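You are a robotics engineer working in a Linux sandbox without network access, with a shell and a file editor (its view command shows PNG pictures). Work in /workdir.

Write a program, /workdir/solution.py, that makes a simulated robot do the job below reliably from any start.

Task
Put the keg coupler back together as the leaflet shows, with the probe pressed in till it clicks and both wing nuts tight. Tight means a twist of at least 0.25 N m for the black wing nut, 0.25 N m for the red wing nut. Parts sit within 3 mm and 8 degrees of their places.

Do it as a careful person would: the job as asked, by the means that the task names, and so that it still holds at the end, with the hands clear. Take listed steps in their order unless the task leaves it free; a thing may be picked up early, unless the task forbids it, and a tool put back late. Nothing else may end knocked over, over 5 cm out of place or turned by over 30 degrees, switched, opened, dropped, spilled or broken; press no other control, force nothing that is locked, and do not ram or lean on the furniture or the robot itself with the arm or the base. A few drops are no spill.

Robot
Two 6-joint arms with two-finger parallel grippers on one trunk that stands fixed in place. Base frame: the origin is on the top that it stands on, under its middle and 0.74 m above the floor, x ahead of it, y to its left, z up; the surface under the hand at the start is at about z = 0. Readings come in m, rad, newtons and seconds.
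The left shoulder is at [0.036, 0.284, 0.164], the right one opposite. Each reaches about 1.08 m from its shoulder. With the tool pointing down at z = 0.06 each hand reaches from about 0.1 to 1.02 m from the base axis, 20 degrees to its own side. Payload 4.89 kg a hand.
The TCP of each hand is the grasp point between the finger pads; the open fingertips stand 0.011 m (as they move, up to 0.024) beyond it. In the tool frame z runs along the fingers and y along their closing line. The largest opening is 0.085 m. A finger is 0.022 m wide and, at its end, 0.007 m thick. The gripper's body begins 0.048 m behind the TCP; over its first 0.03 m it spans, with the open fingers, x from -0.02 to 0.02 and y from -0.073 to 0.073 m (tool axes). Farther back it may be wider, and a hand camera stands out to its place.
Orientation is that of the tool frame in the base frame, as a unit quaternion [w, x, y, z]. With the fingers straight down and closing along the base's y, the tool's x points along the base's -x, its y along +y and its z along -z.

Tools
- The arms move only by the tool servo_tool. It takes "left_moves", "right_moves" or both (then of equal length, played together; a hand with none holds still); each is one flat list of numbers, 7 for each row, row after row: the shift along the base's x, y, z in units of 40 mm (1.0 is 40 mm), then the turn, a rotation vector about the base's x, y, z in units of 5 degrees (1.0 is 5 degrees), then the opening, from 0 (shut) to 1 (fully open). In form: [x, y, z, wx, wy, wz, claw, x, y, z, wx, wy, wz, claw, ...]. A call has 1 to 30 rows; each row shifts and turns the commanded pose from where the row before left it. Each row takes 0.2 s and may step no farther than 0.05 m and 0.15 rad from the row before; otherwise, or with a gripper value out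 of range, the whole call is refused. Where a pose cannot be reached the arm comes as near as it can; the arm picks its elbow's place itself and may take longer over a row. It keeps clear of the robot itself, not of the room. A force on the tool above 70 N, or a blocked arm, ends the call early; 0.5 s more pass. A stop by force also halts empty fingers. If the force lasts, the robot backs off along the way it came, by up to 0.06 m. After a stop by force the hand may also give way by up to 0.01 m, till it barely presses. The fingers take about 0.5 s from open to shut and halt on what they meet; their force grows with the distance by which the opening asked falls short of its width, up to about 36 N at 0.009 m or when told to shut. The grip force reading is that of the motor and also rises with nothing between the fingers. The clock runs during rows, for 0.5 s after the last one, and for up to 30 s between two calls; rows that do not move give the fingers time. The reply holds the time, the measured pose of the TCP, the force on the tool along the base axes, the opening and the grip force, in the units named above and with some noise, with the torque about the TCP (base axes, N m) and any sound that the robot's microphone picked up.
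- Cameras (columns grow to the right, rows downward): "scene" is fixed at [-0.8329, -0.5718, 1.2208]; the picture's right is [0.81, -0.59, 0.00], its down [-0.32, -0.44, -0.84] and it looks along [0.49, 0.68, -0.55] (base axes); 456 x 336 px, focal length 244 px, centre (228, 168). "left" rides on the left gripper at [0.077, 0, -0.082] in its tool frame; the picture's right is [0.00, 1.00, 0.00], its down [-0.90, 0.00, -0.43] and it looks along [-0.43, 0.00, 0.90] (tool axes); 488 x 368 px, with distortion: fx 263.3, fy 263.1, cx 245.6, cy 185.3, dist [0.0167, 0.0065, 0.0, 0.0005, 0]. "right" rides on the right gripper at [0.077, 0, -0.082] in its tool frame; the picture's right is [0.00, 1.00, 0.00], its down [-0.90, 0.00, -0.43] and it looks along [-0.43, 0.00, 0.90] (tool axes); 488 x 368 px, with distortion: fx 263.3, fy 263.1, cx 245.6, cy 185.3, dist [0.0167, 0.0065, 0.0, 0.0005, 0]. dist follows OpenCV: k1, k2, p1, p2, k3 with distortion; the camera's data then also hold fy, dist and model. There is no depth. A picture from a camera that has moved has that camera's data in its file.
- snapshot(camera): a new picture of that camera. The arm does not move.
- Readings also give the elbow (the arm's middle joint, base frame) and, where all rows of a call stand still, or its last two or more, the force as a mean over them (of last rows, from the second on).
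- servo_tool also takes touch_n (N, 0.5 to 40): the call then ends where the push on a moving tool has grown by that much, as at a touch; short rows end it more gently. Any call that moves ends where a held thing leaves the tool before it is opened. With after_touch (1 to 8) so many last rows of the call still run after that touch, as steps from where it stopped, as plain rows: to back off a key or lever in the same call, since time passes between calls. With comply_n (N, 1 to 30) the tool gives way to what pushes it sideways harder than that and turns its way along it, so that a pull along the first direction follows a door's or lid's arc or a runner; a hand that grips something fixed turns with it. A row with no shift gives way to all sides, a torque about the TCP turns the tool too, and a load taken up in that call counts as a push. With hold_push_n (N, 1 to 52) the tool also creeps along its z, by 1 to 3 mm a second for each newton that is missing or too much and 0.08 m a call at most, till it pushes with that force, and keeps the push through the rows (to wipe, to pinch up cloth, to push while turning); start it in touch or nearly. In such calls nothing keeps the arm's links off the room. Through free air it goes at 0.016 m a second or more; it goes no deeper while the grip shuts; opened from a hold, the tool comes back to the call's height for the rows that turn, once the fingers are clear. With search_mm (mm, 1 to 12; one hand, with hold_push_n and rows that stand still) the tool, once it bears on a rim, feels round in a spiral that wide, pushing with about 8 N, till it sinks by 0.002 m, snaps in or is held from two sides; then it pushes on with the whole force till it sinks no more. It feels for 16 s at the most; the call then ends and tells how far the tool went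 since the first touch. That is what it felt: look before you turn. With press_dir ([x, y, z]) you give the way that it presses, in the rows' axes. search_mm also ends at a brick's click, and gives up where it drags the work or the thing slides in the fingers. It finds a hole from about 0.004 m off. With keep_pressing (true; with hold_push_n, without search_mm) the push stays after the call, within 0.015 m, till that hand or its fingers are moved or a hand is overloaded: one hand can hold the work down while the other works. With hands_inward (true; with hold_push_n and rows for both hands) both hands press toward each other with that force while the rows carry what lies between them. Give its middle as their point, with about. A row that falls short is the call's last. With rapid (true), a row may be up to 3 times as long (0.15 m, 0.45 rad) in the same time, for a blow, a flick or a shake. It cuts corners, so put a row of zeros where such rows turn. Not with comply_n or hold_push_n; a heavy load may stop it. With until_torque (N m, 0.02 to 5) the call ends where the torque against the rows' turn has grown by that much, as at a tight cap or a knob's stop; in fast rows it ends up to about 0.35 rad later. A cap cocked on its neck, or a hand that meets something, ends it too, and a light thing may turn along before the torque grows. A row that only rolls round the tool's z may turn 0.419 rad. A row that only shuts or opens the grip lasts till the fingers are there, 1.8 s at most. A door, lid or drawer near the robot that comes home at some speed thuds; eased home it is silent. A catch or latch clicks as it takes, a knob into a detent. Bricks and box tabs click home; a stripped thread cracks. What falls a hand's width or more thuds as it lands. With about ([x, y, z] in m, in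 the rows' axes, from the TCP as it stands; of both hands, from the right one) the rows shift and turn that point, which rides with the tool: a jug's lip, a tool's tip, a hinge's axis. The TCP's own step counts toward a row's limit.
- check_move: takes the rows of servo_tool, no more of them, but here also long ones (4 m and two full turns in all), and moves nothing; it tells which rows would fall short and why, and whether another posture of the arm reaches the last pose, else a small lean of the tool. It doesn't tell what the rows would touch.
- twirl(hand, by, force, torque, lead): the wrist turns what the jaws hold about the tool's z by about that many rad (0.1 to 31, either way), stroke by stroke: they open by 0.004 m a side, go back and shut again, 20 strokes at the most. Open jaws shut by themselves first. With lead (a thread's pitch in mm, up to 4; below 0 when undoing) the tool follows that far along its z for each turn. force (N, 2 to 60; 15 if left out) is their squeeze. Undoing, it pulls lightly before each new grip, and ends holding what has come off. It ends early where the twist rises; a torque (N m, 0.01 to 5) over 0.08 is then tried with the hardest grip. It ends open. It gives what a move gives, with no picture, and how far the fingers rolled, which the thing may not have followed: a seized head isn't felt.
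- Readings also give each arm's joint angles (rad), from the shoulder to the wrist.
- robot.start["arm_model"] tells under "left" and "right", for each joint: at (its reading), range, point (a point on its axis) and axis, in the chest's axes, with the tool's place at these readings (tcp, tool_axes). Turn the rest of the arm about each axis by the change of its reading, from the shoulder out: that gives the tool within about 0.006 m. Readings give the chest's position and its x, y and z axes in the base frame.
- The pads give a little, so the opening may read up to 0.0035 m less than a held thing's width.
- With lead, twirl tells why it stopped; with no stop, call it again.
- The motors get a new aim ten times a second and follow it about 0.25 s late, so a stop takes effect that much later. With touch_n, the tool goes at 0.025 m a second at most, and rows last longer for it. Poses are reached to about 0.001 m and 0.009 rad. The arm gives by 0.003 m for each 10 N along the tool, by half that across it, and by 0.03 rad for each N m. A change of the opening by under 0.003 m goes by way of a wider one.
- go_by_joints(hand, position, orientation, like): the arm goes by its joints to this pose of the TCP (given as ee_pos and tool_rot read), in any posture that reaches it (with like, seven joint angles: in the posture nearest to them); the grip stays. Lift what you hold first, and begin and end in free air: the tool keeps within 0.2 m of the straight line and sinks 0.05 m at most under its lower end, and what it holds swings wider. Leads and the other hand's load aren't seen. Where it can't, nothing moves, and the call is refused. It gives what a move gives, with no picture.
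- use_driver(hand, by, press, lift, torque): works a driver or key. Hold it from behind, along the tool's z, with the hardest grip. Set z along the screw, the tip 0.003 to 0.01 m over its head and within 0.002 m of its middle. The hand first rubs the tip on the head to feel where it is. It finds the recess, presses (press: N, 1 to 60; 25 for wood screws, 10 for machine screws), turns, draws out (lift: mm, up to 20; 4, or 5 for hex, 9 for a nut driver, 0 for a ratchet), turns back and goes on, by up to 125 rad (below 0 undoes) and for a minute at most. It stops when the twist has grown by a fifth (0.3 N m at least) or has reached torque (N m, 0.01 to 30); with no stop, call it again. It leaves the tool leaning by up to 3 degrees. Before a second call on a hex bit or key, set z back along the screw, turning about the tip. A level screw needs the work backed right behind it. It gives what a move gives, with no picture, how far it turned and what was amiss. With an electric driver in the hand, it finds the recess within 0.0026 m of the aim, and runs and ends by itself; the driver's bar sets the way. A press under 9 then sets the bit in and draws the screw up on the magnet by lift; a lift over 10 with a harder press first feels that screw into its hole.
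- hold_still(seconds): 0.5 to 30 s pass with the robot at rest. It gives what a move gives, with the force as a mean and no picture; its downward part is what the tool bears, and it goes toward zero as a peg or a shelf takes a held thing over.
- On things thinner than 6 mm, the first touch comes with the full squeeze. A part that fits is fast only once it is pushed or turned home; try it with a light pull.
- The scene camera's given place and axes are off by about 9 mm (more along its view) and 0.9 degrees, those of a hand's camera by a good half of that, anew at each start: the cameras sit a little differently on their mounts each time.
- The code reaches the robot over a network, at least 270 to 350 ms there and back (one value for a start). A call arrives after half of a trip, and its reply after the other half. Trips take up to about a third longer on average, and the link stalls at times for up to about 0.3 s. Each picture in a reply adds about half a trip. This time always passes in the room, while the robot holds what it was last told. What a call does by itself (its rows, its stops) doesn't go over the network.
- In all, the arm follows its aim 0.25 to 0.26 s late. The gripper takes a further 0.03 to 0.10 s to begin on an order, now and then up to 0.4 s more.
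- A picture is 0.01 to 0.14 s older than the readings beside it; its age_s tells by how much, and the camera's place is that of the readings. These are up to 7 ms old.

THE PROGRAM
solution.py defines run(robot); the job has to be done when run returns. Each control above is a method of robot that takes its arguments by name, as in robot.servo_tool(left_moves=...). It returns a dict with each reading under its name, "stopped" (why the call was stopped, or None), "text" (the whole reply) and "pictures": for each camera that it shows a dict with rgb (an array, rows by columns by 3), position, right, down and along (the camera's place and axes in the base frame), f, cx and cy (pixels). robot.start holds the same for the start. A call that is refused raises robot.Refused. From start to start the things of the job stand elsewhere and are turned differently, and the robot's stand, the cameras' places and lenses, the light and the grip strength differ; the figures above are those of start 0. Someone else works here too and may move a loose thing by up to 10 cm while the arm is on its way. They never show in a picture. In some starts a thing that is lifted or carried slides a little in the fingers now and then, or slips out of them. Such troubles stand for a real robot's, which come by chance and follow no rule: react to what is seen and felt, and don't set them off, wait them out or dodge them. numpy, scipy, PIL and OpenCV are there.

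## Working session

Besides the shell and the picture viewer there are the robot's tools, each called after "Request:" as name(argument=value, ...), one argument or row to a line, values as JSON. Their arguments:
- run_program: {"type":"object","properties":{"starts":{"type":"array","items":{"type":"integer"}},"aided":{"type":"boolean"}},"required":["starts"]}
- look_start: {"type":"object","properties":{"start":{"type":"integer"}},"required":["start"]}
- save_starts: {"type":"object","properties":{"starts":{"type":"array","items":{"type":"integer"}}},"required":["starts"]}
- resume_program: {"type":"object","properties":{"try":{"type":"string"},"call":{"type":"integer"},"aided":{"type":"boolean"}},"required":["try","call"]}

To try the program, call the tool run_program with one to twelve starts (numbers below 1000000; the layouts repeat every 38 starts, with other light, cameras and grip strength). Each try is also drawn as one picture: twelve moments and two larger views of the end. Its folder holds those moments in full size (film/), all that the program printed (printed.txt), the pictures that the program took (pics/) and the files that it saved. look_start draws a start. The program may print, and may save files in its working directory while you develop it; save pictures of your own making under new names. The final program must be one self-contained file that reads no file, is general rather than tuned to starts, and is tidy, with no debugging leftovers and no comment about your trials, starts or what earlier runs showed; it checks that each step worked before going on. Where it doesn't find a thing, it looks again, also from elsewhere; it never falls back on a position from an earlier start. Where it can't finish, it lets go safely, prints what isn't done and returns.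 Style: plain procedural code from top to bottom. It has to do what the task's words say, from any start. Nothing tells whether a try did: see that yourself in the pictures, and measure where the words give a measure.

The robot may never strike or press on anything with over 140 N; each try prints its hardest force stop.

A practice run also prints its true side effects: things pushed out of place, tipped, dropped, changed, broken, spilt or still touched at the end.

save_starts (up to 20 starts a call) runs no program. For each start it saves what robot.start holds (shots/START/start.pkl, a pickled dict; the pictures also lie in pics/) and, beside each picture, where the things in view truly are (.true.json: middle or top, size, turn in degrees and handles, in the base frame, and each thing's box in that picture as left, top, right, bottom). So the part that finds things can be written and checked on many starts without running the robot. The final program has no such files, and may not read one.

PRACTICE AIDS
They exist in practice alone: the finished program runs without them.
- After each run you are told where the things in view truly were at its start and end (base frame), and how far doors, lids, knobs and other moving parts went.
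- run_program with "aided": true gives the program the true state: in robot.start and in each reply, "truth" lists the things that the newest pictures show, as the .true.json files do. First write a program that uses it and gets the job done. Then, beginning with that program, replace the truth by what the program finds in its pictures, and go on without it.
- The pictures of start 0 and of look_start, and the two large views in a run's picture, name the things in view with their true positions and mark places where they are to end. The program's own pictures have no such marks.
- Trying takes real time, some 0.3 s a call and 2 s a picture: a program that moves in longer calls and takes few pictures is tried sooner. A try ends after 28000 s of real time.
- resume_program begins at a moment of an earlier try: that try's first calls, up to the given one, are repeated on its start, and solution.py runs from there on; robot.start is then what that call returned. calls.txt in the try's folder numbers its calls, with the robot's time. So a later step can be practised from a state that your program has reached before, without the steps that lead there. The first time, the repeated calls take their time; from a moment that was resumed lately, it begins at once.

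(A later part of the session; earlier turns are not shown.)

```bash
cd /workdir; cat src/b_vision.py
```

```text
# ---------------------------------------------------------------- what is known of the arms and the room

SIDES = {'left': 1, 'right': -1}
HANDS = tuple(SIDES)
HERE = np.eye(4)
OPEN = 85.0

# The coupler's pose in the robot's base frame.
coupler = np.eye(4)
# For each hand: where its arm stands (foot), its camera's pose on it (mount), its commanded pose in the base frame
# (aim), its commanded opening, what it holds (load), the table's colour in its camera and its latest readings.
arms = {hand: {} for hand in HANDS}
# Bodies that stay where they are, by name.
fixtures = {}
# The parts as last seen, each with kind, pose and whether it is fitted.
parts = []


class Mishap(Exception):
    """A step did not go as it should."""


class NoWay(Mishap):
    """A hand cannot get to where it should."""


class Lost(Mishap):
    """A part cannot be found or got at."""


def body_of(part):
    return PARTS[part['kind']]['pieces'], part['pose']


def corners_of(kind, pose):
    return apply(pose, np.vstack([shape['corners'] for shape in PARTS[kind]['pieces']]))


def middle_of(kind, pose):
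    top = max(shape['corners'][:, 2].max() for shape in PARTS[kind]['pieces'])
    return apply(pose, (0, 0, top / 2))


def loose(kind=None):
    return [part for part in parts if not part['fitted'] and kind in (None, part['kind'])]


def perched(part):
    """Whether a part is up on the coupler."""
    return part['pose'][2, 3] > 50


def forget(part):
    parts[:] = [other for other in parts if other is not part]


def obstacles(but=None):
    return list(fixtures.values()) + [body_of(part) for part in parts if part is not but]


def screens(but=None):
    """The bodies that may hide a part."""
    fitted = [body_of(part) for part in parts if part['fitted'] and part is not but]
    return [(STANDS + BODY, HERE), (TABLE, HERE), (MAST, inv(coupler))] + fitted


def floor_under(points):
    x, y = points[..., 0], points[..., 1]
    return sum(top * ((xs[0] < x) & (x < xs[1]) & (ys[0] < y) & (y < ys[1])) for xs, ys, top in FLOORS)


def dropped(kind, pose):
    """The pose moved up or down till the part bears on the table, the plate or the block under its middle."""
    return raised(pose, floor_under(middle_of(kind, pose)) - corners_of(kind, pose)[:, 2].min())


# ---------------------------------------------------------------- pictures

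# Colours, from logarithms of a pixel's ratios to the table's colour: hue and chroma lie round neutral grey.
COLOURS = {
    'retainer': dict(hue=(100, 155), chroma=(0.3, 9)),
    'red nut': dict(hue=(-40, 15), chroma=(0.45, 9)),
    'valve': dict(hue=(-76, -41), chroma=(0.38, 9)),
    'tailpiece': dict(hue=(-97, -66), chroma=(0.42, 9)),
    'black nut': dict(warmth=(-0.07, 0.3), chroma=(-9, 0.8), light=(-9, -0.1)),
    'probe': dict(chroma=(-9, 0.17)),
    'ball': dict(chroma=(-9, 0.2), light=(-0.45, 9)),
    'block': dict(warmth=(-9, -0.15), blueness=(-0.05, 0.3)),
    'paper': dict(warmth=(-0.05, 0.2), blueness=(-0.35, 0.05), light=(0.25, 9)),
}
SOFTNESS = dict(hue=8, chroma=0.1, warmth=0.08, blueness=0.08, light=0.2)


def note(reply):
    """Keep the readings of a reply."""
    for hand in HANDS:
        w, x, y, z = reply[hand + '_tool_rot']
        reading = frame(1000 * np.array(reply[hand + '_ee_pos']), Rotation.from_quat((x, y, z, w)).as_rotvec(degrees=True))
        arms[hand].update(reading=reading, width=1000 * reply[hand + '_width'], force=np.array(reply[hand + '_wrist_force']))


def vivid(rgb):
    """A picture in which edges in the shade and between colours stand out as well."""
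    image = 100 * np.log(rgb + 25)
    return 2.5 * image - 1.5 * image.mean(2, keepdims=True)


def take_picture(robot, hand):
    note(robot.hold_still(seconds=0.5))
    picture = robot.snapshot(camera=hand)['pictures'][hand]
    rgb = picture['rgb'].astype(np.float32)
    return dict(hand=hand, rgb=rgb, vivid=vivid(rgb), reading=arms[hand]['reading'],
                width=round(arms[hand]['width']), focal=(picture['f'], picture.get('fy', picture['f'])),
                centre=(picture['cx'], picture['cy']), dist=picture.get('dist', np.zeros(5)))


def tool_of(shot):
    return inv(coupler) @ shot['reading']


def camera_of(shot):
    return tool_of(shot) @ arms[shot['hand']]['mount']


def project(shot, points, camera=None):
    local = apply(inv(camera_of(shot) if camera is None else camera), np.atleast_2d(points))
    a, b = (local[:, :2] / np.maximum(local[:, 2:], 5)).T
    k1, k2, p1, p2, k3 = shot['dist']
    r2 = np.minimum(a * a + b * b, 2)
    scale = 1 + r2 * (k1 + r2 * (k2 + r2 * k3))
    bent = np.c_[a * scale + 2 * p1 * a * b + p2 * (r2 + 2 * a * a), b * scale + p1 * (r2 + 2 * b * b) + 2 * p2 * a * b]
    return bent * shot['focal'] + shot['centre']


def sample(image, pixels, way=cv2.INTER_LINEAR):
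    """The image's values at a grid of pixels; zero beyond its border."""
    return cv2.remap(image, pixels.astype(np.float32), None, way)


def cover(shot, bodies):
    """The pixels that these bodies cover."""
    mask = np.zeros(shot['rgb'].shape[:2], np.uint8)
    for pieces, pose in bodies:
        for shape in pieces:
            corners = np.clip(project(shot, apply(pose, shape['corners'])), -4000, 4000)
            cv2.fillConvexPoly(mask, cv2.convexHull(np.round(corners * 8).astype(np.int32)), 1, shift=3)
    return mask


def likeness(shot, colour):
    """How well each pixel has this colour, from 0 to 1."""
    if colour not in shot:
        ratio = np.log((cv2.GaussianBlur(shot['rgb'], (0, 0), 0.6) + 8) / (arms[shot['hand']]['table'] + 8))
        light = ratio[..., 1]
        warmth, blueness = ratio[..., 0] - light - 0.18, ratio[..., 2] - light - 0.22
        traits = dict(light=light, warmth=warmth, blueness=blueness, chroma=np.hypot(warmth, blueness),
                      hue=np.degrees(np.arctan2(blueness, warmth)))
        shares = [np.minimum(traits[name] - low, high - traits[name]) / SOFTNESS[name] + 0.5
                  for name, (low, high) in COLOURS[colour].items()]
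        shot[colour] = np.clip(np.min(shares, axis=0), 0, 1).astype(np.float32)
    return shot[colour]


def lines_of(shot):
    """For each pixel the way across an edge there, as a vector at twice its angle, of length up to 1."""
    if 'lines' not in shot:
        image = cv2.GaussianBlur(shot['vivid'], (0, 0), 0.7)
        across, down = (cv2.Sobel(image, cv2.CV_32F, *order, scale=1 / 8) for order in ((1, 0), (0, 1)))
        doubled = np.dstack([(across ** 2 - down ** 2).sum(2), 2 * (across * down).sum(2)])
        power = norm(doubled, axis=2) + 1e-6
        ridge = np.maximum(np.sqrt(power) - cv2.GaussianBlur(np.sqrt(power), (0, 0), 1.5), 0)
        shot['lines'] = doubled * (ridge / (ridge + 1.5) / power)[..., None]
    return shot['lines']


def floor_grid(middle, reach, step):
    xs, ys = (np.arange(-r, r + step / 2, step) + m for m, r in zip(middle, reach))
    return np.dstack([*np.meshgrid(xs, ys, indexing='ij'), np.zeros((len(xs), len(ys)))])


def mosaic(shots, colour, grid, bodies=()):
    """How well the points of a grid show a colour, over the pictures in which fingers and bodies don't cover them."""
    total, weight = 0, 0.3
    for shot in shots:
        pixels = project(shot, grid.reshape(-1, 3)).reshape(*grid.shape[:2], 2)
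        mask = cover(shot, [(fingers(shot['width']), tool_of(shot)), *bodies])
        seen = sample(1 - cv2.dilate(mask, np.ones((3, 3))).astype(np.float32), pixels)
        total, weight = total + seen * sample(likeness(shot, colour), pixels), weight + seen
    return total / weight


# ---------------------------------------------------------------- fitting a model to pictures

def edge_points(model, pose, shot, bodies, camera=None):
    """The model's edge points that a picture shows: in the model's frame, as pixels, and the normals there."""
    camera = camera_of(shot) if camera is None else camera
    eye = apply(inv(pose), camera[:3, 3])
    rows = [model['marks']]
    for shape in model['pieces']:
        point, _, one, two = shape['edges'].transpose(1, 0, 2)
        facing = [((eye - point) * normal).sum(1) > 0 for normal in (one, two)]
        rows.append(shape['edges'][(facing[0] != facing[1]) | (facing[0] & ((one * two).sum(1) < 0.6)), :2])
    points, ways = np.vstack(rows).transpose(1, 0, 2)
    rays = (points - eye) / norm(points - eye, axis=1, keepdims=True)
    pixels = project(shot, apply(pose, points), camera)
    keep = (abs((rays * ways).sum(1)) < 0.93) & (pixels > 4).all(1) & (pixels < np.array(shot['rgb'].shape[1::-1]) - 5).all(1)
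    keep[keep] = ~hidden(apply(pose, points[keep]), camera[:3, 3],
                         [(model['pieces'], pose), (fingers(shot['width']), tool_of(shot)), *bodies])
    along = project(shot, apply(pose, points + 0.1 * ways), camera)[keep] - pixels[keep]
    return points[keep], pixels[keep], along[:, ::-1] * (-1, 1) / norm(along, axis=1, keepdims=True)


def find_edges(shot, pixels, normals, reach):
    """How far along each normal the likeliest edge lies, and how much it counts."""
    steps = np.arange(-reach - 1, reach + 1.01, 0.5)
    lines = pixels[:, None] + steps[:, None] * normals[:, None]
    sideways = normals[:, None, ::-1] * (-1, 1)
    profile = sum(sample(shot['vivid'], lines + shift * sideways, cv2.INTER_CUBIC) for shift in (-0.7, 0, 0.7)) / 3
    slope = norm(profile[:, 2:] - profile[:, :-2], axis=2)
    before, inner, after = slope[:, :-2], slope[:, 1:-1], slope[:, 2:]
    peaks = np.sqrt(inner) * (inner >= before) * (inner >= after) * np.exp(-0.7 * (steps[2:-2] / reach) ** 2)
    best = np.arange(len(peaks)), peaks.argmax(1)
    fine = (before - after)[best] / np.minimum(2 * (before + after - 2 * inner)[best], -1e-6)
    return steps[2:-2][best[1]] + np.clip(fine, -0.5, 0.5) / 2, np.clip((peaks[best] - 1.3) / 2.5, 0, 1)


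def refine(model, shots, poses_at, spreads, reaches, bodies):
    """The numbers x for which the (model, camera) poses that poses_at(x, shot) gives fit the pictures' edges best.

    Each number is expected within its spread of zero; the edges are sought within each of the reaches in turn."""
    x = np.zeros(len(spreads))
    prior = 1 / np.square(spreads)
    for reach in reaches:
        slopes, offsets, weights = [np.zeros((0, len(x)))], [[]], [[]]
        for shot in shots:
            pose, camera = poses_at(x, shot)
            points, pixels, normals = edge_points(model, pose, shot, bodies, camera)
            if len(points) > 5:
                nudged = [poses_at(x + 0.01 * unit, shot) for unit in np.eye(len(x))]
                slopes.append(np.array([((project(shot, apply(pose, points), camera) - pixels) * normals).sum(1) / 0.01
                                        for pose, camera in nudged]).T)
                offset, weight = find_edges(shot, pixels, normals, reach)
                offsets.append(offset)
                weights.append(weight)
        slopes, offsets, weights = map(np.concatenate, (slopes, offsets, weights))
        step = np.zeros(len(x))
        for scale in np.geomspace(reach, max(reach / 5, 0.35), 6):
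            trust = weights / (1 + ((offsets - slopes @ step) / scale) ** 2)
            step = np.linalg.solve(slopes.T * trust @ slopes + np.diag(prior), slopes.T * trust @ offsets - prior * x)
        x = x + step
    return x


def agreement(model, pose, shots, bodies, colour=None, shifts=np.zeros((1, 3))):
    """How well the pictures show the model's edges, and its colour within and around them, at some shifts of a pose."""
    total, weight = np.zeros((3, len(shifts))), 10
    for shot in shots:
        _, pixels, normals = edge_points(model, pose, shot, bodies)
        if len(pixels) > 5:
            slides = (project(shot, pose[:3, 3] + shifts) - project(shot, pose[:3, 3]))[:, None]
            doubled = np.c_[normals[:, 0] ** 2 - normals[:, 1] ** 2, 2 * normals.prod(1)]
            total[0] += np.max([(sample(lines_of(shot), pixels + side * normals + slides) * doubled).sum(2)
                                for side in (-0.6, 0, 0.6)], axis=0).sum(1)
            if colour:
                sides = np.vstack([pixels + side * normals for side in (-3.5, -1.5, 2.5, 4.5)])
                within = sample(cover(shot, [(model['pieces'], pose)]), sides[None], cv2.INTER_NEAREST)[0] > 0
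                shares = np.c_[within / max(within.sum(), 1), ~within / max((~within).sum(), 1)]
                total[1:] += (sample(likeness(shot, colour), sides + slides) @ shares).T * len(pixels)
            weight += len(pixels)
    return total / weight


def rings_seen(pose, shots, bodies):
    """How clearly the pictures with a free view show both black rings of a probe at this pose, from 0 to 1."""
    darkness = []
    for shot in shots:
        eye = camera_of(shot)[:3, 3]
        x, y, _ = apply(inv(pose), eye)
        points = apply(pose, [apply(spin(np.degrees(np.arctan2(y, x)) + angle), (10, 0, ring + offset))
                              for ring in PROBE_RINGS for offset in (-4.5, -0.7, 0.7, 4.5) for angle in (-30, 0, 30)])
        if not hidden(points, eye, [(fingers(shot['width']), tool_of(shot)), *bodies]).any():
            light = np.log(sample(shot['rgb'].mean(2), project(shot, points)[None]) + 10).reshape(2, 4, 3)
            darkness.append(np.median(light[:, ::3].min(1) - light[:, 1:3].min(1), axis=1).min())
    return np.clip(np.array(darkness) / 0.2, 0, 1).sum() / max(len(darkness), 1)


def proof(kind, pose, shots, bodies):
    """How well the pictures bear out a part at this pose."""
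    edges, within, _ = agreement(PARTS[kind], pose, shots, bodies, kind)[:, 0]
    if kind == 'probe' and 60 < tilt_of(pose) < 120:
        edges += 0.37 * rings_seen(pose, shots, bodies) - 0.1
    return edges * min(1, within / (0.4 if pose[2, 3] < 40 else 0.1))


def settle(kind, pose, shots, bodies, spreads, reaches=(3, 2, 1.5), axes=HERE):
    """The part's pose, fitted by shifts and turns about its middle along these axes, and how well it then agrees."""
    pivot = placed(axes, middle_of(kind, pose))

    def pose_at(x):
        return pivot @ frame(x[:3], x[3:]) @ inv(pivot) @ pose

    cameras = {id(shot): camera_of(shot) for shot in shots}
    pose = pose_at(refine(PARTS[kind], shots, lambda x, shot: (pose_at(x), cameras[id(shot)]), spreads, reaches, bodies))
    return pose, proof(kind, pose, shots, bodies)


# ---------------------------------------------------------------- finding the coupler, the leaflet and the parts

# The ways in which each part can rest: its tilt, and its turn about its own axis.
RESTS = {
    'probe': [(0, 0), (180, 0), (86, 90), (80, 0)],
    'ball': [(0, 0)],
    'retainer': [(0, 0), (180, 0), (73, 0)],
    'tailpiece': [(0, 0), (23, 0), (101, 0)],
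    'valve': [(0, 0), (180, 0), (70, 0)],
    'black nut': [(0, 0), (180, 0), (162, 90), (90, 60), (90, 120)],
    'red nut': [(0, 0), (180, 0), (162, 90), (90, 60), (90, 120)],
}
ROUND = ('ball', 'retainer', 'tailpiece', 'valve')
BRIGHT = ('retainer', 'tailpiece', 'valve', 'red nut')
# The heights at which each part's colour shows best from above, and the radius of that patch.
PATCHES = {'probe': ((68, 14), 11), 'ball': ((6,), 5), 'retainer': ((11,), 9), 'tailpiece': ((9,), 9),
           'valve': ((15,), 9), 'black nut': ((14,), 15), 'red nut': ((14,), 15)}
# The proof at which a part counts as seen, and at which nothing better is sought.
SEEN, SURE = 0.42, 0.58


def best_match(shots, colour, grid, pattern, reach, angles, bodies=()):
    """The score and the pose at which a pattern of weights, a function of places, best fits a colour on a level grid."""
    image = mosaic(shots, colour, grid, bodies)
    around = floor_grid((0, 0), reach, norm(grid[1, 0] - grid[0, 0]))
    matches = []
    for angle in angles:
        weights = pattern(apply(spin(-angle), around)).astype(np.float32)
        _, score, _, (column, row) = cv2.minMaxLoc(cv2.matchTemplate(image, weights, cv2.TM_CCORR))
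        matches.append((score, placed(spin(angle), (grid[row, column] - around[0, 0]) * (1, 1, 0))))
    return max(matches, key=lambda match: match[0])


def blocks_pattern(places):
    blocks = (floor_under(places) > 10).astype(float)
    return (blocks - cv2.GaussianBlur(blocks, (0, 0), 4)) / blocks.sum()


def find_station(shots):
    """The coupler's rough pose in the robot's base frame, from the two blocks beside it."""
    grid = floor_grid((280, 0), (500, 700), 4) + (0, 0, 20)
    score, pose = best_match(shots, 'block', grid, blocks_pattern, (380, 380), range(-180, 180, 2))
    if score < 0.1:
        raise Mishap('the coupler is not in sight')
    return pose


def calibrate(shots, reaches):
    """Fit the coupler's pose and both cameras' mounts to the pictures; gives how well the worse camera agrees."""
    def station_at(x):
        return coupler @ frame((x[0], x[1], 0), (0, 0, x[2]))

    def mount_at(x, hand):
        error = x[3:9] if hand == 'left' else x[9:]
        return arms[hand]['mount'] @ frame(error[:3], error[3:])

    x = refine(STATION, shots, lambda x, shot: (HERE, inv(station_at(x)) @ shot['reading'] @ mount_at(x, shot['hand'])),
               (5, 5, 2) + (3, 3, 6, 0.4, 0.4, 0.4) * 2, reaches, screens())
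    coupler[:] = station_at(x)
    for hand in HANDS:
        arms[hand]['mount'] = mount_at(x, hand)
    return min(agreement(STATION, HERE, [shot for shot in shots if shot['hand'] == hand], screens())[0, 0] for hand in HANDS)


def margin_pattern(places):
    """The leaflet's lower margin, with bare table in front of it and at its ends."""
    x, y = places[..., 0], abs(places[..., 1])
    margin = (0 <= x) & (x < 12) & (y < 210)
    near = (-12 <= x) & (x < 12) & (y < 250) & ~margin
    far = (-100 <= x) & (x < -12) & (y < 210)
    return margin / margin.sum() - (near / near.sum() + far / far.sum())


def find_leaflet(shots):
    """The standing leaflet as a body, from the line in which its near page meets the table."""
    grid = floor_grid((200, 0), (280, 600), 3)
    score, pose = best_match(shots, 'paper', grid, margin_pattern, (174, 264), np.arange(-20, 20.1, 0.5), [(BODY, HERE)])
    if score < 0.2:
        raise Mishap('the leaflet is not in sight')
    return LEAFLET, pose


def sightings(kind, shots, middle, reach):
    """The places in this area that show the part's colour, the clearest first."""
    step = 2.5
    grid = floor_grid(middle, reach, step)
    floor = floor_under(grid)
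    heights, radius = PATCHES[kind]
    label = [piece(np.vstack([rectangle(*LABEL, z) for z in (5, 5.5)]), spacing=50)] if kind == 'red nut' else []
    bodies = [(BODY + label, HERE)] + [body_of(part) for part in parts if part['fitted']]
    free = outside(fixtures['leaflet'][0][0], apply(inv(fixtures['leaflet'][1]), grid.reshape(-1, 3) + (0, 0, 9))) > 5
    found = []
    for height in heights:
        grid[..., 2] = floor + height
        shown = mosaic(shots, kind, grid, bodies)
        patch = cv2.GaussianBlur(shown, (0, 0), 0.6 * radius / step) - cv2.GaussianBlur(shown, (0, 0), 1.8 * radius / step)
        peaks = (patch == cv2.dilate(patch, np.ones((11, 11)))) & (patch > 0.07) & free.reshape(patch.shape)
        found += list(zip(patch[peaks], grid[peaks]))
    return [place for _, place in sorted(found, key=lambda row: -row[0])]


def level(kind, pose):
    """The same pose of a round part, turned about its axis so that its y lies level."""
    if kind not in ROUND:
        return pose
    heading = np.degrees(np.arctan2(pose[1, 2], pose[0, 2])) if 1 < tilt_of(pose) < 179 else 0
    return placed(spin(heading) @ frame(turn=(0, tilt_of(pose), 0)), pose[:3, 3])


def centred(kind, pose, place):
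    return frame(place - middle_of(kind, pose)) @ pose


def best_shots(place, shots):
    """The three pictures that show most of a place, and from nearest."""
    around = place + np.vstack([circle(10, z, count=6) for z in (-4, 4)])

    def worth(shot):
        eye = camera_of(shot)[:3, 3]
        seen = (abs(project(shot, around) - shot['centre']) < np.array(shot['centre']) - 12).all(1)
        if seen.any():
            seen &= ~hidden(around, eye, screens() + [(fingers(shot['width']), tool_of(shot))])
        return seen.mean() ** 2 / norm(eye - place)

    return sorted(shots, key=worth, reverse=True)[:3]


def slid(kind, pose, place, shots):
    """How well a part that is turned like this agrees at best near a place, and its pose there."""
    shifts = floor_grid((0, 0), (12, 12), 1.5).reshape(-1, 3)
    pose = dropped(kind, centred(kind, pose, place))
    scores = (0.5, 0.5, -0.5) @ agreement(PARTS[kind], pose, shots, screens(), kind, shifts)
    return scores.max(), dropped(kind, frame(shifts[scores.argmax()]) @ pose)


def promise(kind, place, shots):
    """A quick guess at how well a part fits near a place."""
    lying = [spin(heading) @ frame(turn=(0, 86, 0)) for heading in range(0, 180, 20) if kind == 'probe']
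    return max(slid(kind, pose, place, shots)[0] for pose in [HERE] + lying)


def refit(kind, pose, shots, bodies, reaches=(3, 2, 1.5)):
    """A resting part's pose and proof, fitted by sliding it; a lying one may also lean where that fits clearly better."""
    turn = 0.01 if kind == 'ball' else 10
    flat = settle(kind, pose, shots, bodies, (4, 4, 0.02, 0.01, 0.01, turn), reaches)
    if tilt_of(pose) > 1:
        leaning = settle(kind, flat[0], shots, bodies, (4, 4, 2, 6, 6, turn), reaches)
        if leaning[1] > flat[1] + 0.04 and (leaning[0] - dropped(kind, leaning[0]))[2, 3] > -1.5:
            return leaning
    return flat


def identify(kind, place, shots):
    """How well the pictures bear out a part of this kind near this place, and how it would lie there."""
    results = []
    for tilt, roll in RESTS[kind]:
        headings = range(0, 360, 10) if tilt % 180 else [0] if kind in ROUND else range(0, 180, 6)
        shifts = (-22, 0, 22) if kind == 'probe' and tilt % 180 else (0,)
        tries = [slid(kind, spin(heading) @ frame(turn=(0, tilt, 0)) @ spin(roll), place + shift * spin(heading)[:3, 0], shots)
                 for heading in headings for shift in shifts]
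        for _, pose in sorted(tries, key=lambda row: -row[0])[:2]:
            pose, score = refit(kind, pose, shots, screens(), (4, 3, 2, 1.5))
            results.append((score * (0.97 if tilt else 1), level(kind, pose)))
        if max(score for score, _ in results) > SURE:
            break
    return max(results, key=lambda row: row[0])


def find_parts(shots, wanted, middle, reach, dismissed):
    """Add the loose parts in this area to those known, of the wanted kinds and no more of each than are wanted."""
    candidates = []
    for kind in dict.fromkeys(wanted):
        known = [spot for other, spot in dismissed if other == kind] + [middle_of(part['kind'], part['pose']) for part in loose()]
        places = [(place, best_shots(place, shots)) for place in sightings(kind, shots, middle, reach)[:40]
                  if all(norm((place - spot)[:2]) > 12 for spot in known)]
        order = np.argsort([-promise(kind, *place) - 0.3 / (1 + rank) for rank, place in enumerate(places)])
        for number in order[:wanted.count(kind) + (7 if kind == 'probe' else 2)]:
            candidates.append((*identify(kind, *places[number]), kind))
            if sum(row[0] > SURE and row[2] == kind for row in candidates) >= wanted.count(kind):
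                break
    wanted = list(wanted)
    for score, pose, kind in sorted(candidates, key=lambda row: -row[0]):
        room = gap(PARTS[kind]['pieces'], pose, [(STANDS + BODY, HERE), *map(body_of, parts)], 0)
        if score > SEEN * (0.8 if kind in BRIGHT else 1) and kind in wanted and room > -4:
            parts.append(dict(kind=kind, pose=pose, fitted=False))
            wanted.remove(kind)
```

```bash
cd /workdir; cat src/c_motion.py; cat dev/hook.py
```

```text
# ---------------------------------------------------------------- moving

# The gap that a hand keeps on its way.
HEADROOM = 12
# How near a wrist may come to its arm's foot; any nearer and the elbow swings out over the table's rear edge.
ELBOW_ROOM = 250
TIGHT_MARGINS = 4, 215


def tool_pose(hand):
    return inv(coupler) @ arms[hand]['reading']


def aim_of(hand):
    return inv(coupler) @ arms[hand]['aim']


def pointing(yaw, pitch=0):
    return spin(yaw) @ frame(turn=(0, pitch, 0)) @ DOWN


def numbers_of(pose):
    """A tool's pose as its place, its swing away from straight down and its yaw."""
    turn = Rotation.from_matrix((pose @ DOWN)[:3, :3])
    _, _, z, w = turn.as_quat(canonical=True)
    yaw = 2 * np.degrees(np.arctan2(z, w))
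    swing = (turn * Rotation.from_rotvec((0, 0, -yaw), degrees=True)).as_rotvec(degrees=True)
    return np.r_[pose[:3, 3], swing[:2], yaw]


def between(first, second, shares):
    """Poses on the way between two; the yaw never goes round the back, where the wrist has its stop."""
    start, end = numbers_of(first), numbers_of(second)
    rows = [start + share * (end - start) for share in shares]
    return [frame(row[:3], (*row[3:5], 0)) @ pointing(row[5]) for row in rows]


def steps_for(first, second, length, angle):
    change = numbers_of(second) - numbers_of(first)
    return int(np.ceil(max(norm(change[:3]) / length, (norm(change[3:5]) + abs(change[5])) / angle, 1)))


def evenly(first, second, length, angle):
    count = steps_for(first, second, length, angle)
    return between(first, second, np.arange(1, count + 1) / count)


def rows_of(hand, poses):
    """The flat list of rows that takes the hand from its aim through these poses."""
    arm = arms[hand]
    poses = [arm['aim']] + [coupler @ pose for pose in poses]
    return [float(value) for first, second in zip(poses, poses[1:])
            for value in (*(second - first)[:3, 3] / 40, *turn_between(first, second) / 5, arm['opening'] / OPEN)]


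def servo(robot, hand, poses, **options):
    """Play a row for each pose and two still ones, and keep track of where the hand is then told to be."""
    arm = arms[hand]
    start, goal = arm['aim'], coupler @ poses[-1]
    rows = rows_of(hand, poses + poses[-1:] * 2)
    text = ''
    for first in range(0, len(rows), 210):
        try:
            reply = robot.servo_tool(**{hand + '_moves': rows[first:first + 210]}, **options)
        except robot.Refused as refusal:
            note(robot.hold_still(seconds=0.5))
            arm['aim'] = arm['reading']
            raise Mishap(f'the {hand} hand refused a move: {refusal}') from refusal
        text += reply['text']
        if reply['stopped']:
            break
    note(reply)
    way = (goal - start)[:3, 3]
    free = norm(arm['force']) < 2.5
    if reply['stopped'] and 'touch_n' in options and norm(way) > 0.1:
        arm['aim'] = placed(goal, start[:3, 3] + way * (way @ (arm['reading'] - start)[:3, 3]) / (way @ way))
    elif reply['stopped'] or 'hold_push_n' in options or steps_for(goal, arm['reading'], 3 if free else 12, 2) > 1:
        arm['aim'] = arm['reading']
    elif free and norm(way) > 3:
        arm['aim'] = between(goal, arm['reading'], [0.25])[0]
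    else:
        arm['aim'] = goal
    return dict(stopped=reply['stopped'], text=text)


def eased(first, second, pace):
    """Poses from one to the other that gather speed and slow down."""
    count = steps_for(first, second, pace, 8)
    speeds = np.convolve(np.ones(count), (0.4, 0.4, 0.2))
    return between(first, second, np.cumsum(speeds) / count)


def glide(robot, hand, *stops, pace=48):
    """Go through free air by these poses."""
    for _ in range(3):
        poses = [pose for leg in zip((aim_of(hand), *stops), stops) if steps_for(*leg, 0.1, 0.1) > 1
                 for pose in eased(*leg, pace)]
        stopped = poses and servo(robot, hand, poses)['stopped']
        if stopped:
            raise Mishap(f'the {hand} hand stopped: {stopped}')
        if steps_for(tool_pose(hand), stops[-1], 4, 2) == 1:
            return
        stops = stops[-1:]
    raise Mishap(f'the {hand} hand fell short')


def feel(robot, hand, goal, force, step=2):
    """Go slowly to a pose, or till the hand meets this force."""
    return servo(robot, hand, evenly(aim_of(hand), goal, step, 2), touch_n=force)


def roll(robot, hand, angle, step, **options):
    """Turn the hand about its own axis; the angle counts as seen from above."""
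    count = int(np.ceil(abs(angle) / step))
    return servo(robot, hand, [aim_of(hand) @ spin(-angle * k / count) for k in range(1, count + 1)], **options)


def set_opening(robot, hand, opening):
    arms[hand]['opening'] = float(np.clip(opening, 0, OPEN))
    servo(robot, hand, [aim_of(hand)])


def clearance(poses, bodies, enough, widths, load=None):
    """The least gap between a hand at these openings, with what it holds, and the bodies, over these poses."""
    pieces = fingers(*widths) + PALM
    for pose in poses:
        enough = gap(pieces, pose, bodies, enough)
        if load:
            enough = gap(PARTS[load['kind']]['pieces'], pose @ load['pose'], bodies, enough)
        if enough < 0:
            break
    return enough


def wrist_span(hand, pose):
    """How far the wrist is from the arm's foot at this pose of the tool, as seen from above."""
    return norm((apply(coupler @ pose, (0, 0, -242)) - arms[hand]['foot'])[:2])


def in_reach(robot, hand, stops, elbow_room):
    """Whether the arm can go through these poses from where it is."""
    legs = list(zip([aim_of(hand)] + stops, stops))
    counts = np.array([steps_for(*leg, 60, 20) for leg in legs])
    counts = np.minimum(counts, 1 + counts * (30 - len(legs)) // counts.sum())
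    poses = [pose for leg, count in zip(legs, counts) for pose in between(*leg, np.arange(1, count + 1) / count)]
    spans = [wrist_span(hand, pose) for pose in [aim_of(hand)] + poses]
    if min(spans) < min(elbow_room, spans[0] - 10) or abs(numbers_of(stops[-1])[5]) > 172:
        return False
    try:
        return 'every row is in reach' in robot.check_move(**{hand + '_moves': rows_of(hand, poses)})['text']
    except robot.Refused:
        return False


def way_to(robot, hand, goal, opening, then, headroom, elbow_room):
    """The stops of a way up, across and down to the goal, from which the hand can go on by these poses, or None.

    It runs as low as clears all known things and any loose thing that may have been moved."""
    start, arm, side = aim_of(hand), arms[hand], SIDES[hand]
    widths = (round(arm['width']),) if arm['load'] else (round(arm['width']), opening)
    bodies = obstacles() + [(TABLE, frame((0, 0, 90)))]
    detours = apply(inv(coupler), [(250, side * 170, 0), (330, 0, 330), (400, side * 200, 0)])
    for corners in [[start, goal]] + [[start, placed(start, detour), placed(goal, detour), goal] for detour in detours]:
        for height in np.arange(min(start[2, 3], goal[2, 3]), 480, 25):
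            over = [raised(pose, max(0, height - pose[2, 3])) for pose in corners]
            poses = over[:1] + [pose for leg in zip(over, over[1:]) for pose in evenly(*leg, 25, 12)]
            if clearance(poses, bodies, headroom, widths, arm['load']) >= headroom:
                if in_reach(robot, hand, over + [goal, *then], elbow_room):
                    return over + [goal]
                break
    return None


def try_travel(robot, hand, goal, opening=None, then=(), margins=(HEADROOM, ELBOW_ROOM)):
    """Take the hand to a pose if a way is free; it changes to the new opening only once it is up and clear."""
    arm = arms[hand]
    opening = arm['opening'] if opening is None else opening
    way = way_to(robot, hand, goal, opening, then, *margins)
    if way and opening != arm['opening']:
        glide(robot, hand, way[0])
        set_opening(robot, hand, opening)
    if way:
        glide(robot, hand, *way, pace=30 if arm['load'] else 48)
    return bool(way)


def travel(robot, hand, goal, opening=None):
    """Take the hand to a pose that it has to get to, by a tight way if there is no other."""
    if not (try_travel(robot, hand, goal, opening) or try_travel(robot, hand, goal, opening, margins=TIGHT_MARGINS)):
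        raise NoWay(f'no way is free for the {hand} hand')


def rest_pose(hand):
    return inv(coupler) @ placed(DOWN, (400, 290 * SIDES[hand], 370))


def call_on(robot, hand):
    """Give this hand the room: the other one goes to its side."""
    other = HANDS[hand == 'left']
    fixtures.pop('other arm', None)
    if norm((aim_of(other) - rest_pose(other))[:3, 3]) > 20:
        travel(robot, other, rest_pose(other))
    fixtures['other arm'] = SHOULDER, inv(coupler) @ frame(arms[other]['foot']) @ np.diag((1, SIDES[hand], 1, 1))


def best_first(options, extra_cost):
    """Yield (cost, option) pairs, cheapest first, working out extra costs only as needed; None rules an option out."""
    heap = [(cost, number, False, option) for number, (cost, option) in enumerate(options)]
    heapq.heapify(heap)
    while heap:
        cost, number, final, option = heapq.heappop(heap)
        if final:
            yield cost, option
        elif (extra := extra_cost(option)) is not None:
            heapq.heappush(heap, (cost + extra, number, True, option))


# ---------------------------------------------------------------- looking

STRAIGHT_DOWN = 25.5
# Overviews for the left hand, mirrored for the right: the point looked at in the base frame, yaw, pitch and distance.
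FIRST_VIEWS = [(250, 300, 0, STRAIGHT_DOWN, 430), (420, 130, 0, 0, 480), (190, 80, 0, STRAIGHT_DOWN, 430)]
OTHER_VIEWS = [(330, 380, -40, STRAIGHT_DOWN, 470), (380, 0, -50, 0, 480), (220, 0, -80, 10, 470)]


def view_pose(target, yaw, pitch, distance):
    """The tool's pose at which its camera looks at the target from this far."""
    camera = pointing(yaw, pitch) @ CAMERA
    return placed(camera, np.array(target) - distance * camera[:3, 2]) @ inv(CAMERA)


def look_at(robot, hand, target, yaw, pitch, distance, earlier=(), but=None):
    """A picture of the target, from a free pose near the one asked that sees it and differs from earlier ones."""
    target = np.array(target, float)
    around = target + np.vstack([circle(8, 4, count=6), (0, 0, 0)])
    bodies = obstacles() + [(TABLE, frame((0, 0, 90)))]

    def extra_cost(pose):
        camera = pose @ CAMERA
        if (any(camera[:3, 2] @ camera_of(shot)[:3, 2] > 0.94 for shot in earlier)
                or clearance([pose, raised(pose, 50)], bodies, 14, (OPEN,)) < 14):
            return None
        return 10 * hidden(around, camera[:3, 3], obstacles(but)).mean()

    options = [(abs(new_yaw - yaw) / 60 + abs(new_pitch - pitch) / 20 + farther / 40,
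                view_pose(target, new_yaw, new_pitch, distance + farther))
               for new_yaw in {yaw, *range(-150, 151, 30)} for new_pitch in {pitch, -15, 0, STRAIGHT_DOWN, 45}
               for farther in (0, 25, 50, 100, 150)]
    for _, pose in itertools.islice(best_first(options, extra_cost), 25):
        if try_travel(robot, hand, pose, OPEN):
            return take_picture(robot, hand)
    raise NoWay(f'the {hand} hand has no view of the place')


def overview(robot, views):
    """Pictures of the whole table from high above, with both hands."""
    shots = []
    for hand, side in SIDES.items():
        call_on(robot, hand)
        for x, y, yaw, pitch, distance in views:
            if try_travel(robot, hand, inv(coupler) @ view_pose((x, side * y, 0), side * yaw, pitch, distance), OPEN):
                shots.append(take_picture(robot, hand))
    return shots


def get_bearings(robot, views):
    """Find the coupler and the leaflet and calibrate both cameras; gives the pictures taken."""
    coupler[:] = HERE
    fixtures.clear()
    fixtures.update(table=(TABLE, HERE), mast=(MAST, HERE))
    for hand in HANDS:
        arms[hand]['mount'] = CAMERA
        glide(robot, hand, raised(aim_of(hand), max(0, 380 - aim_of(hand)[2, 3])))
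    shots = overview(robot, views)
    for hand in HANDS:
        pixels = np.vstack([shot['rgb'][20:230, 60:-60].reshape(-1, 3) for shot in shots if shot['hand'] == hand])
        arms[hand]['table'] = np.median(pixels, axis=0)
    coupler[:] = find_station(shots)
    calibrate(shots, (8, 6, 4, 3, 2, 2))
    fixtures.update(station=(STANDS + BODY, HERE), leaflet=find_leaflet(shots), mast=(MAST, inv(coupler)))
    for hand, side in (('right', -1), ('left', 1)):
        call_on(robot, hand)
        for y, yaw, pitch, distance in ((-60, 60 * side, STRAIGHT_DOWN, 200), (0, 0, STRAIGHT_DOWN, 170),
                                        (0, 0, -5, 150), (40, -70 * side, 5, 170)):
            shots.append(look_at(robot, hand, (0, y, 105), yaw, pitch, distance))
            calibrate(shots, (8, 5, 3, 2))
    if calibrate(shots, (2, 1.5, 1.5)) < SEEN:
        raise Mishap('the pictures of the coupler do not agree')
    return shots


# ---- development hook
import pickle as _pk, time as _tm, inspect as _in, re as _re
np.set_printoptions(suppress=True, linewidth=200)
_NAMES = {'check ball': 'ball', 'ball retainer': 'retainer', 'brass tailpiece': 'tailpiece', 'gas check valve': 'valve', 'black wing nut': 'black nut', 'red wing nut': 'red nut', 'coupler probe': 'probe'}
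_state = dict(n=0, t0=_tm.time(), clock=0, truth=None)
def _log(*a):
    with open('log.txt', 'a') as f: print('%4.0f' % _state['clock'], *a, file=f)
def _vs(kind, pose):
    m = middle_of(kind, pose); c = [(apply(inv(coupler), np.array(t['centre']) * 1000), t) for t in _state['truth'] or [] if _NAMES.get(t['name']) == kind]
    o = 'mid %s T%.0f Y%.0f' % (m.round(1), tilt_of(pose), heading_of(pose))
    if c:
        p, t = min(c, key=lambda r: norm(r[0] - m)); o += ' err %s true T%d Y%d' % ((m - p).round(1), t['tilt'], t['yaw'])
    return o
_take = take_picture
def take_picture(robot, hand):
    class R:
        hold_still = staticmethod(robot.hold_still)
        def snapshot(self, camera):
            r = robot.snapshot(camera=camera); _state['truth'] = r.get('truth'); return r
    shot = _take(R(), hand)
    shot['n'] = _state['n']; shot['truth'] = _state.get('truth'); _state['n'] += 1
    shot['by'] = [f.function for f in _in.stack(0)[1:7]]
    _pk.dump(dict(shot, rgb=shot['rgb'].astype('u1'), vivid=None, arms=arms, coupler=coupler, parts=parts, leaflet=fixtures.get('leaflet')), open('s%03d.pkl' % shot['n'], 'wb'))
    return shot
_note = note
def note(reply):
    _note(reply)
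    _state['clock'] = reply['clock']; _state['reply'] = reply
    if reply['clock'] > _CAP: raise _Cap()
class _Cap(Exception): pass
_CAP = 2300
def _wrap(name, after):
    f = globals()[name]
    def g(*a, **k):
        try: r = f(*a, **k)
        except Mishap as e:
            if not getattr(e, 'seen', 0): e.seen = 1; _log('MISHAP in', name, ':', e, 's%d' % (_state['n'] - 1))
            raise
        m = after(r, *a, **k)
        if m: _log(name, m)
        return r
    globals()[name] = g
def _foot(hand):
    return ' foot %s' % (tool_pose(hand) @ arms[hand]['load']['pose'])[:3, 3].round(1) if arms[hand]['load'] else ' tcp %s' % tool_pose(hand)[:3, 3].round(1)
def _servo(r, robot, hand, poses, **o):
    heard = _re.findall(r'heard: [^\n]*', r['text'])
    if heard or 'search_mm' in o or ('touch_n' in o and (r['stopped'] or arms[hand]['load'])) or r['stopped']:
        return '%s %s%s F%s T%.2f w%.1f %s' % (list(o.values()), _re.sub(r'stopped in row \d+ \(\w+ hand\): |; the commanded pose.*|the force on the tool changed by as much as was', '', str(r['stopped']))[:150], _foot(hand), arms[hand]['force'].round(0), _state['reply'][hand + '_ft_torque'][2], arms[hand]['width'], heard)
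_wrap('servo', _servo)
_wrap('get_bearings', lambda r, *a: '%s real %d' % (coupler[:2, 3].round(2), _tm.time() - _state['t0']))
_wrap('locate', lambda r, robot, kind, *a: '%s s%d %.2f %s known %d real %d' % (kind, _state['n'] - 1, _state['score'], _vs(kind, r[0]['pose']), len(parts), _tm.time() - _state['t0']))
_wrap('reach_for', lambda r, robot, step, part: '%s yaw %.0f pitch %d open %d held %s' % (r[0], *r[1]['turn'], r[1]['load']['opening'], apply(r[1]['load']['pose'], (0, 0, r[1]['load']['height'])).round(1)))
_wrap('pick_up', lambda r, *a: 'w%.1f g%.0f held %s' % (arms[r]['width'], _state['reply'][r + '_grip_force'], arms[r]['load']['pose'][:3, 3].round(1)))
_settle = settle
def settle(*a, **k):
    r = _settle(*a, **k); _state['score'] = max(r[1], _state.get('score', 0) if _state.get('sn') == _state['n'] else 0); _state['sn'] = _state['n']; return r
_wrap('regard_load', lambda r, robot, hand: 's%d %.2f held %s yaw %.0f %s' % (_state['n'] - 1, _state['score'], arms[hand]['load']['pose'][:3, 3].round(1), numbers_of(tool_pose(hand))[5], _vs(arms[hand]['load']['kind'], tool_pose(hand) @ arms[hand]['load']['pose'])))
_wrap('seen_on_seat', lambda r, step, *a: 's%d %s %.2f foot %.1f %s' % (_state['n'] - 1, 'ok' if r else 'NOT', _state['score'], step['part']['pose'][2, 3], _vs(step['kind'], step['part']['pose'])))
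_wrap('plan_stroke', lambda r, *a: _state.update(stroke=r))
_wrap('stroke', lambda r, robot, hand, nut: '%d..%d ended %.0f snug %d' % (*_state['stroke'], numbers_of(aim_of(hand))[5], r))
_wrap('tighten', lambda r, robot, hand, nut: 'yaw %.0f tight %d' % (numbers_of(aim_of(hand))[5], r))
_wrap('nudge_out', lambda r, robot, part: _vs(part['kind'], part['pose']) + ' ' + str([numbers_of(aim_of(h)).round() for h in HANDS]))
_wrap('set_down', lambda r, *a: _vs(parts[-1]['kind'], parts[-1]['pose']))
for _n in ('put_in', 'press_probe', 'screw_down', 'do_step', 'check_seat', 'check_ball', 'free_hand', 'travel'): _wrap(_n, lambda *a, **k: None)
_run = run
def run(robot):
    try: _run(robot)
    except _Cap: print('CAP')
    except Exception:
        import traceback; _log(traceback.format_exc()); print('CRASH', traceback.format_exc()[-150:])
    _log('END real %d' % (_tm.time() - _state['t0']), [s['done'] for s in STEPS].count(True))
```

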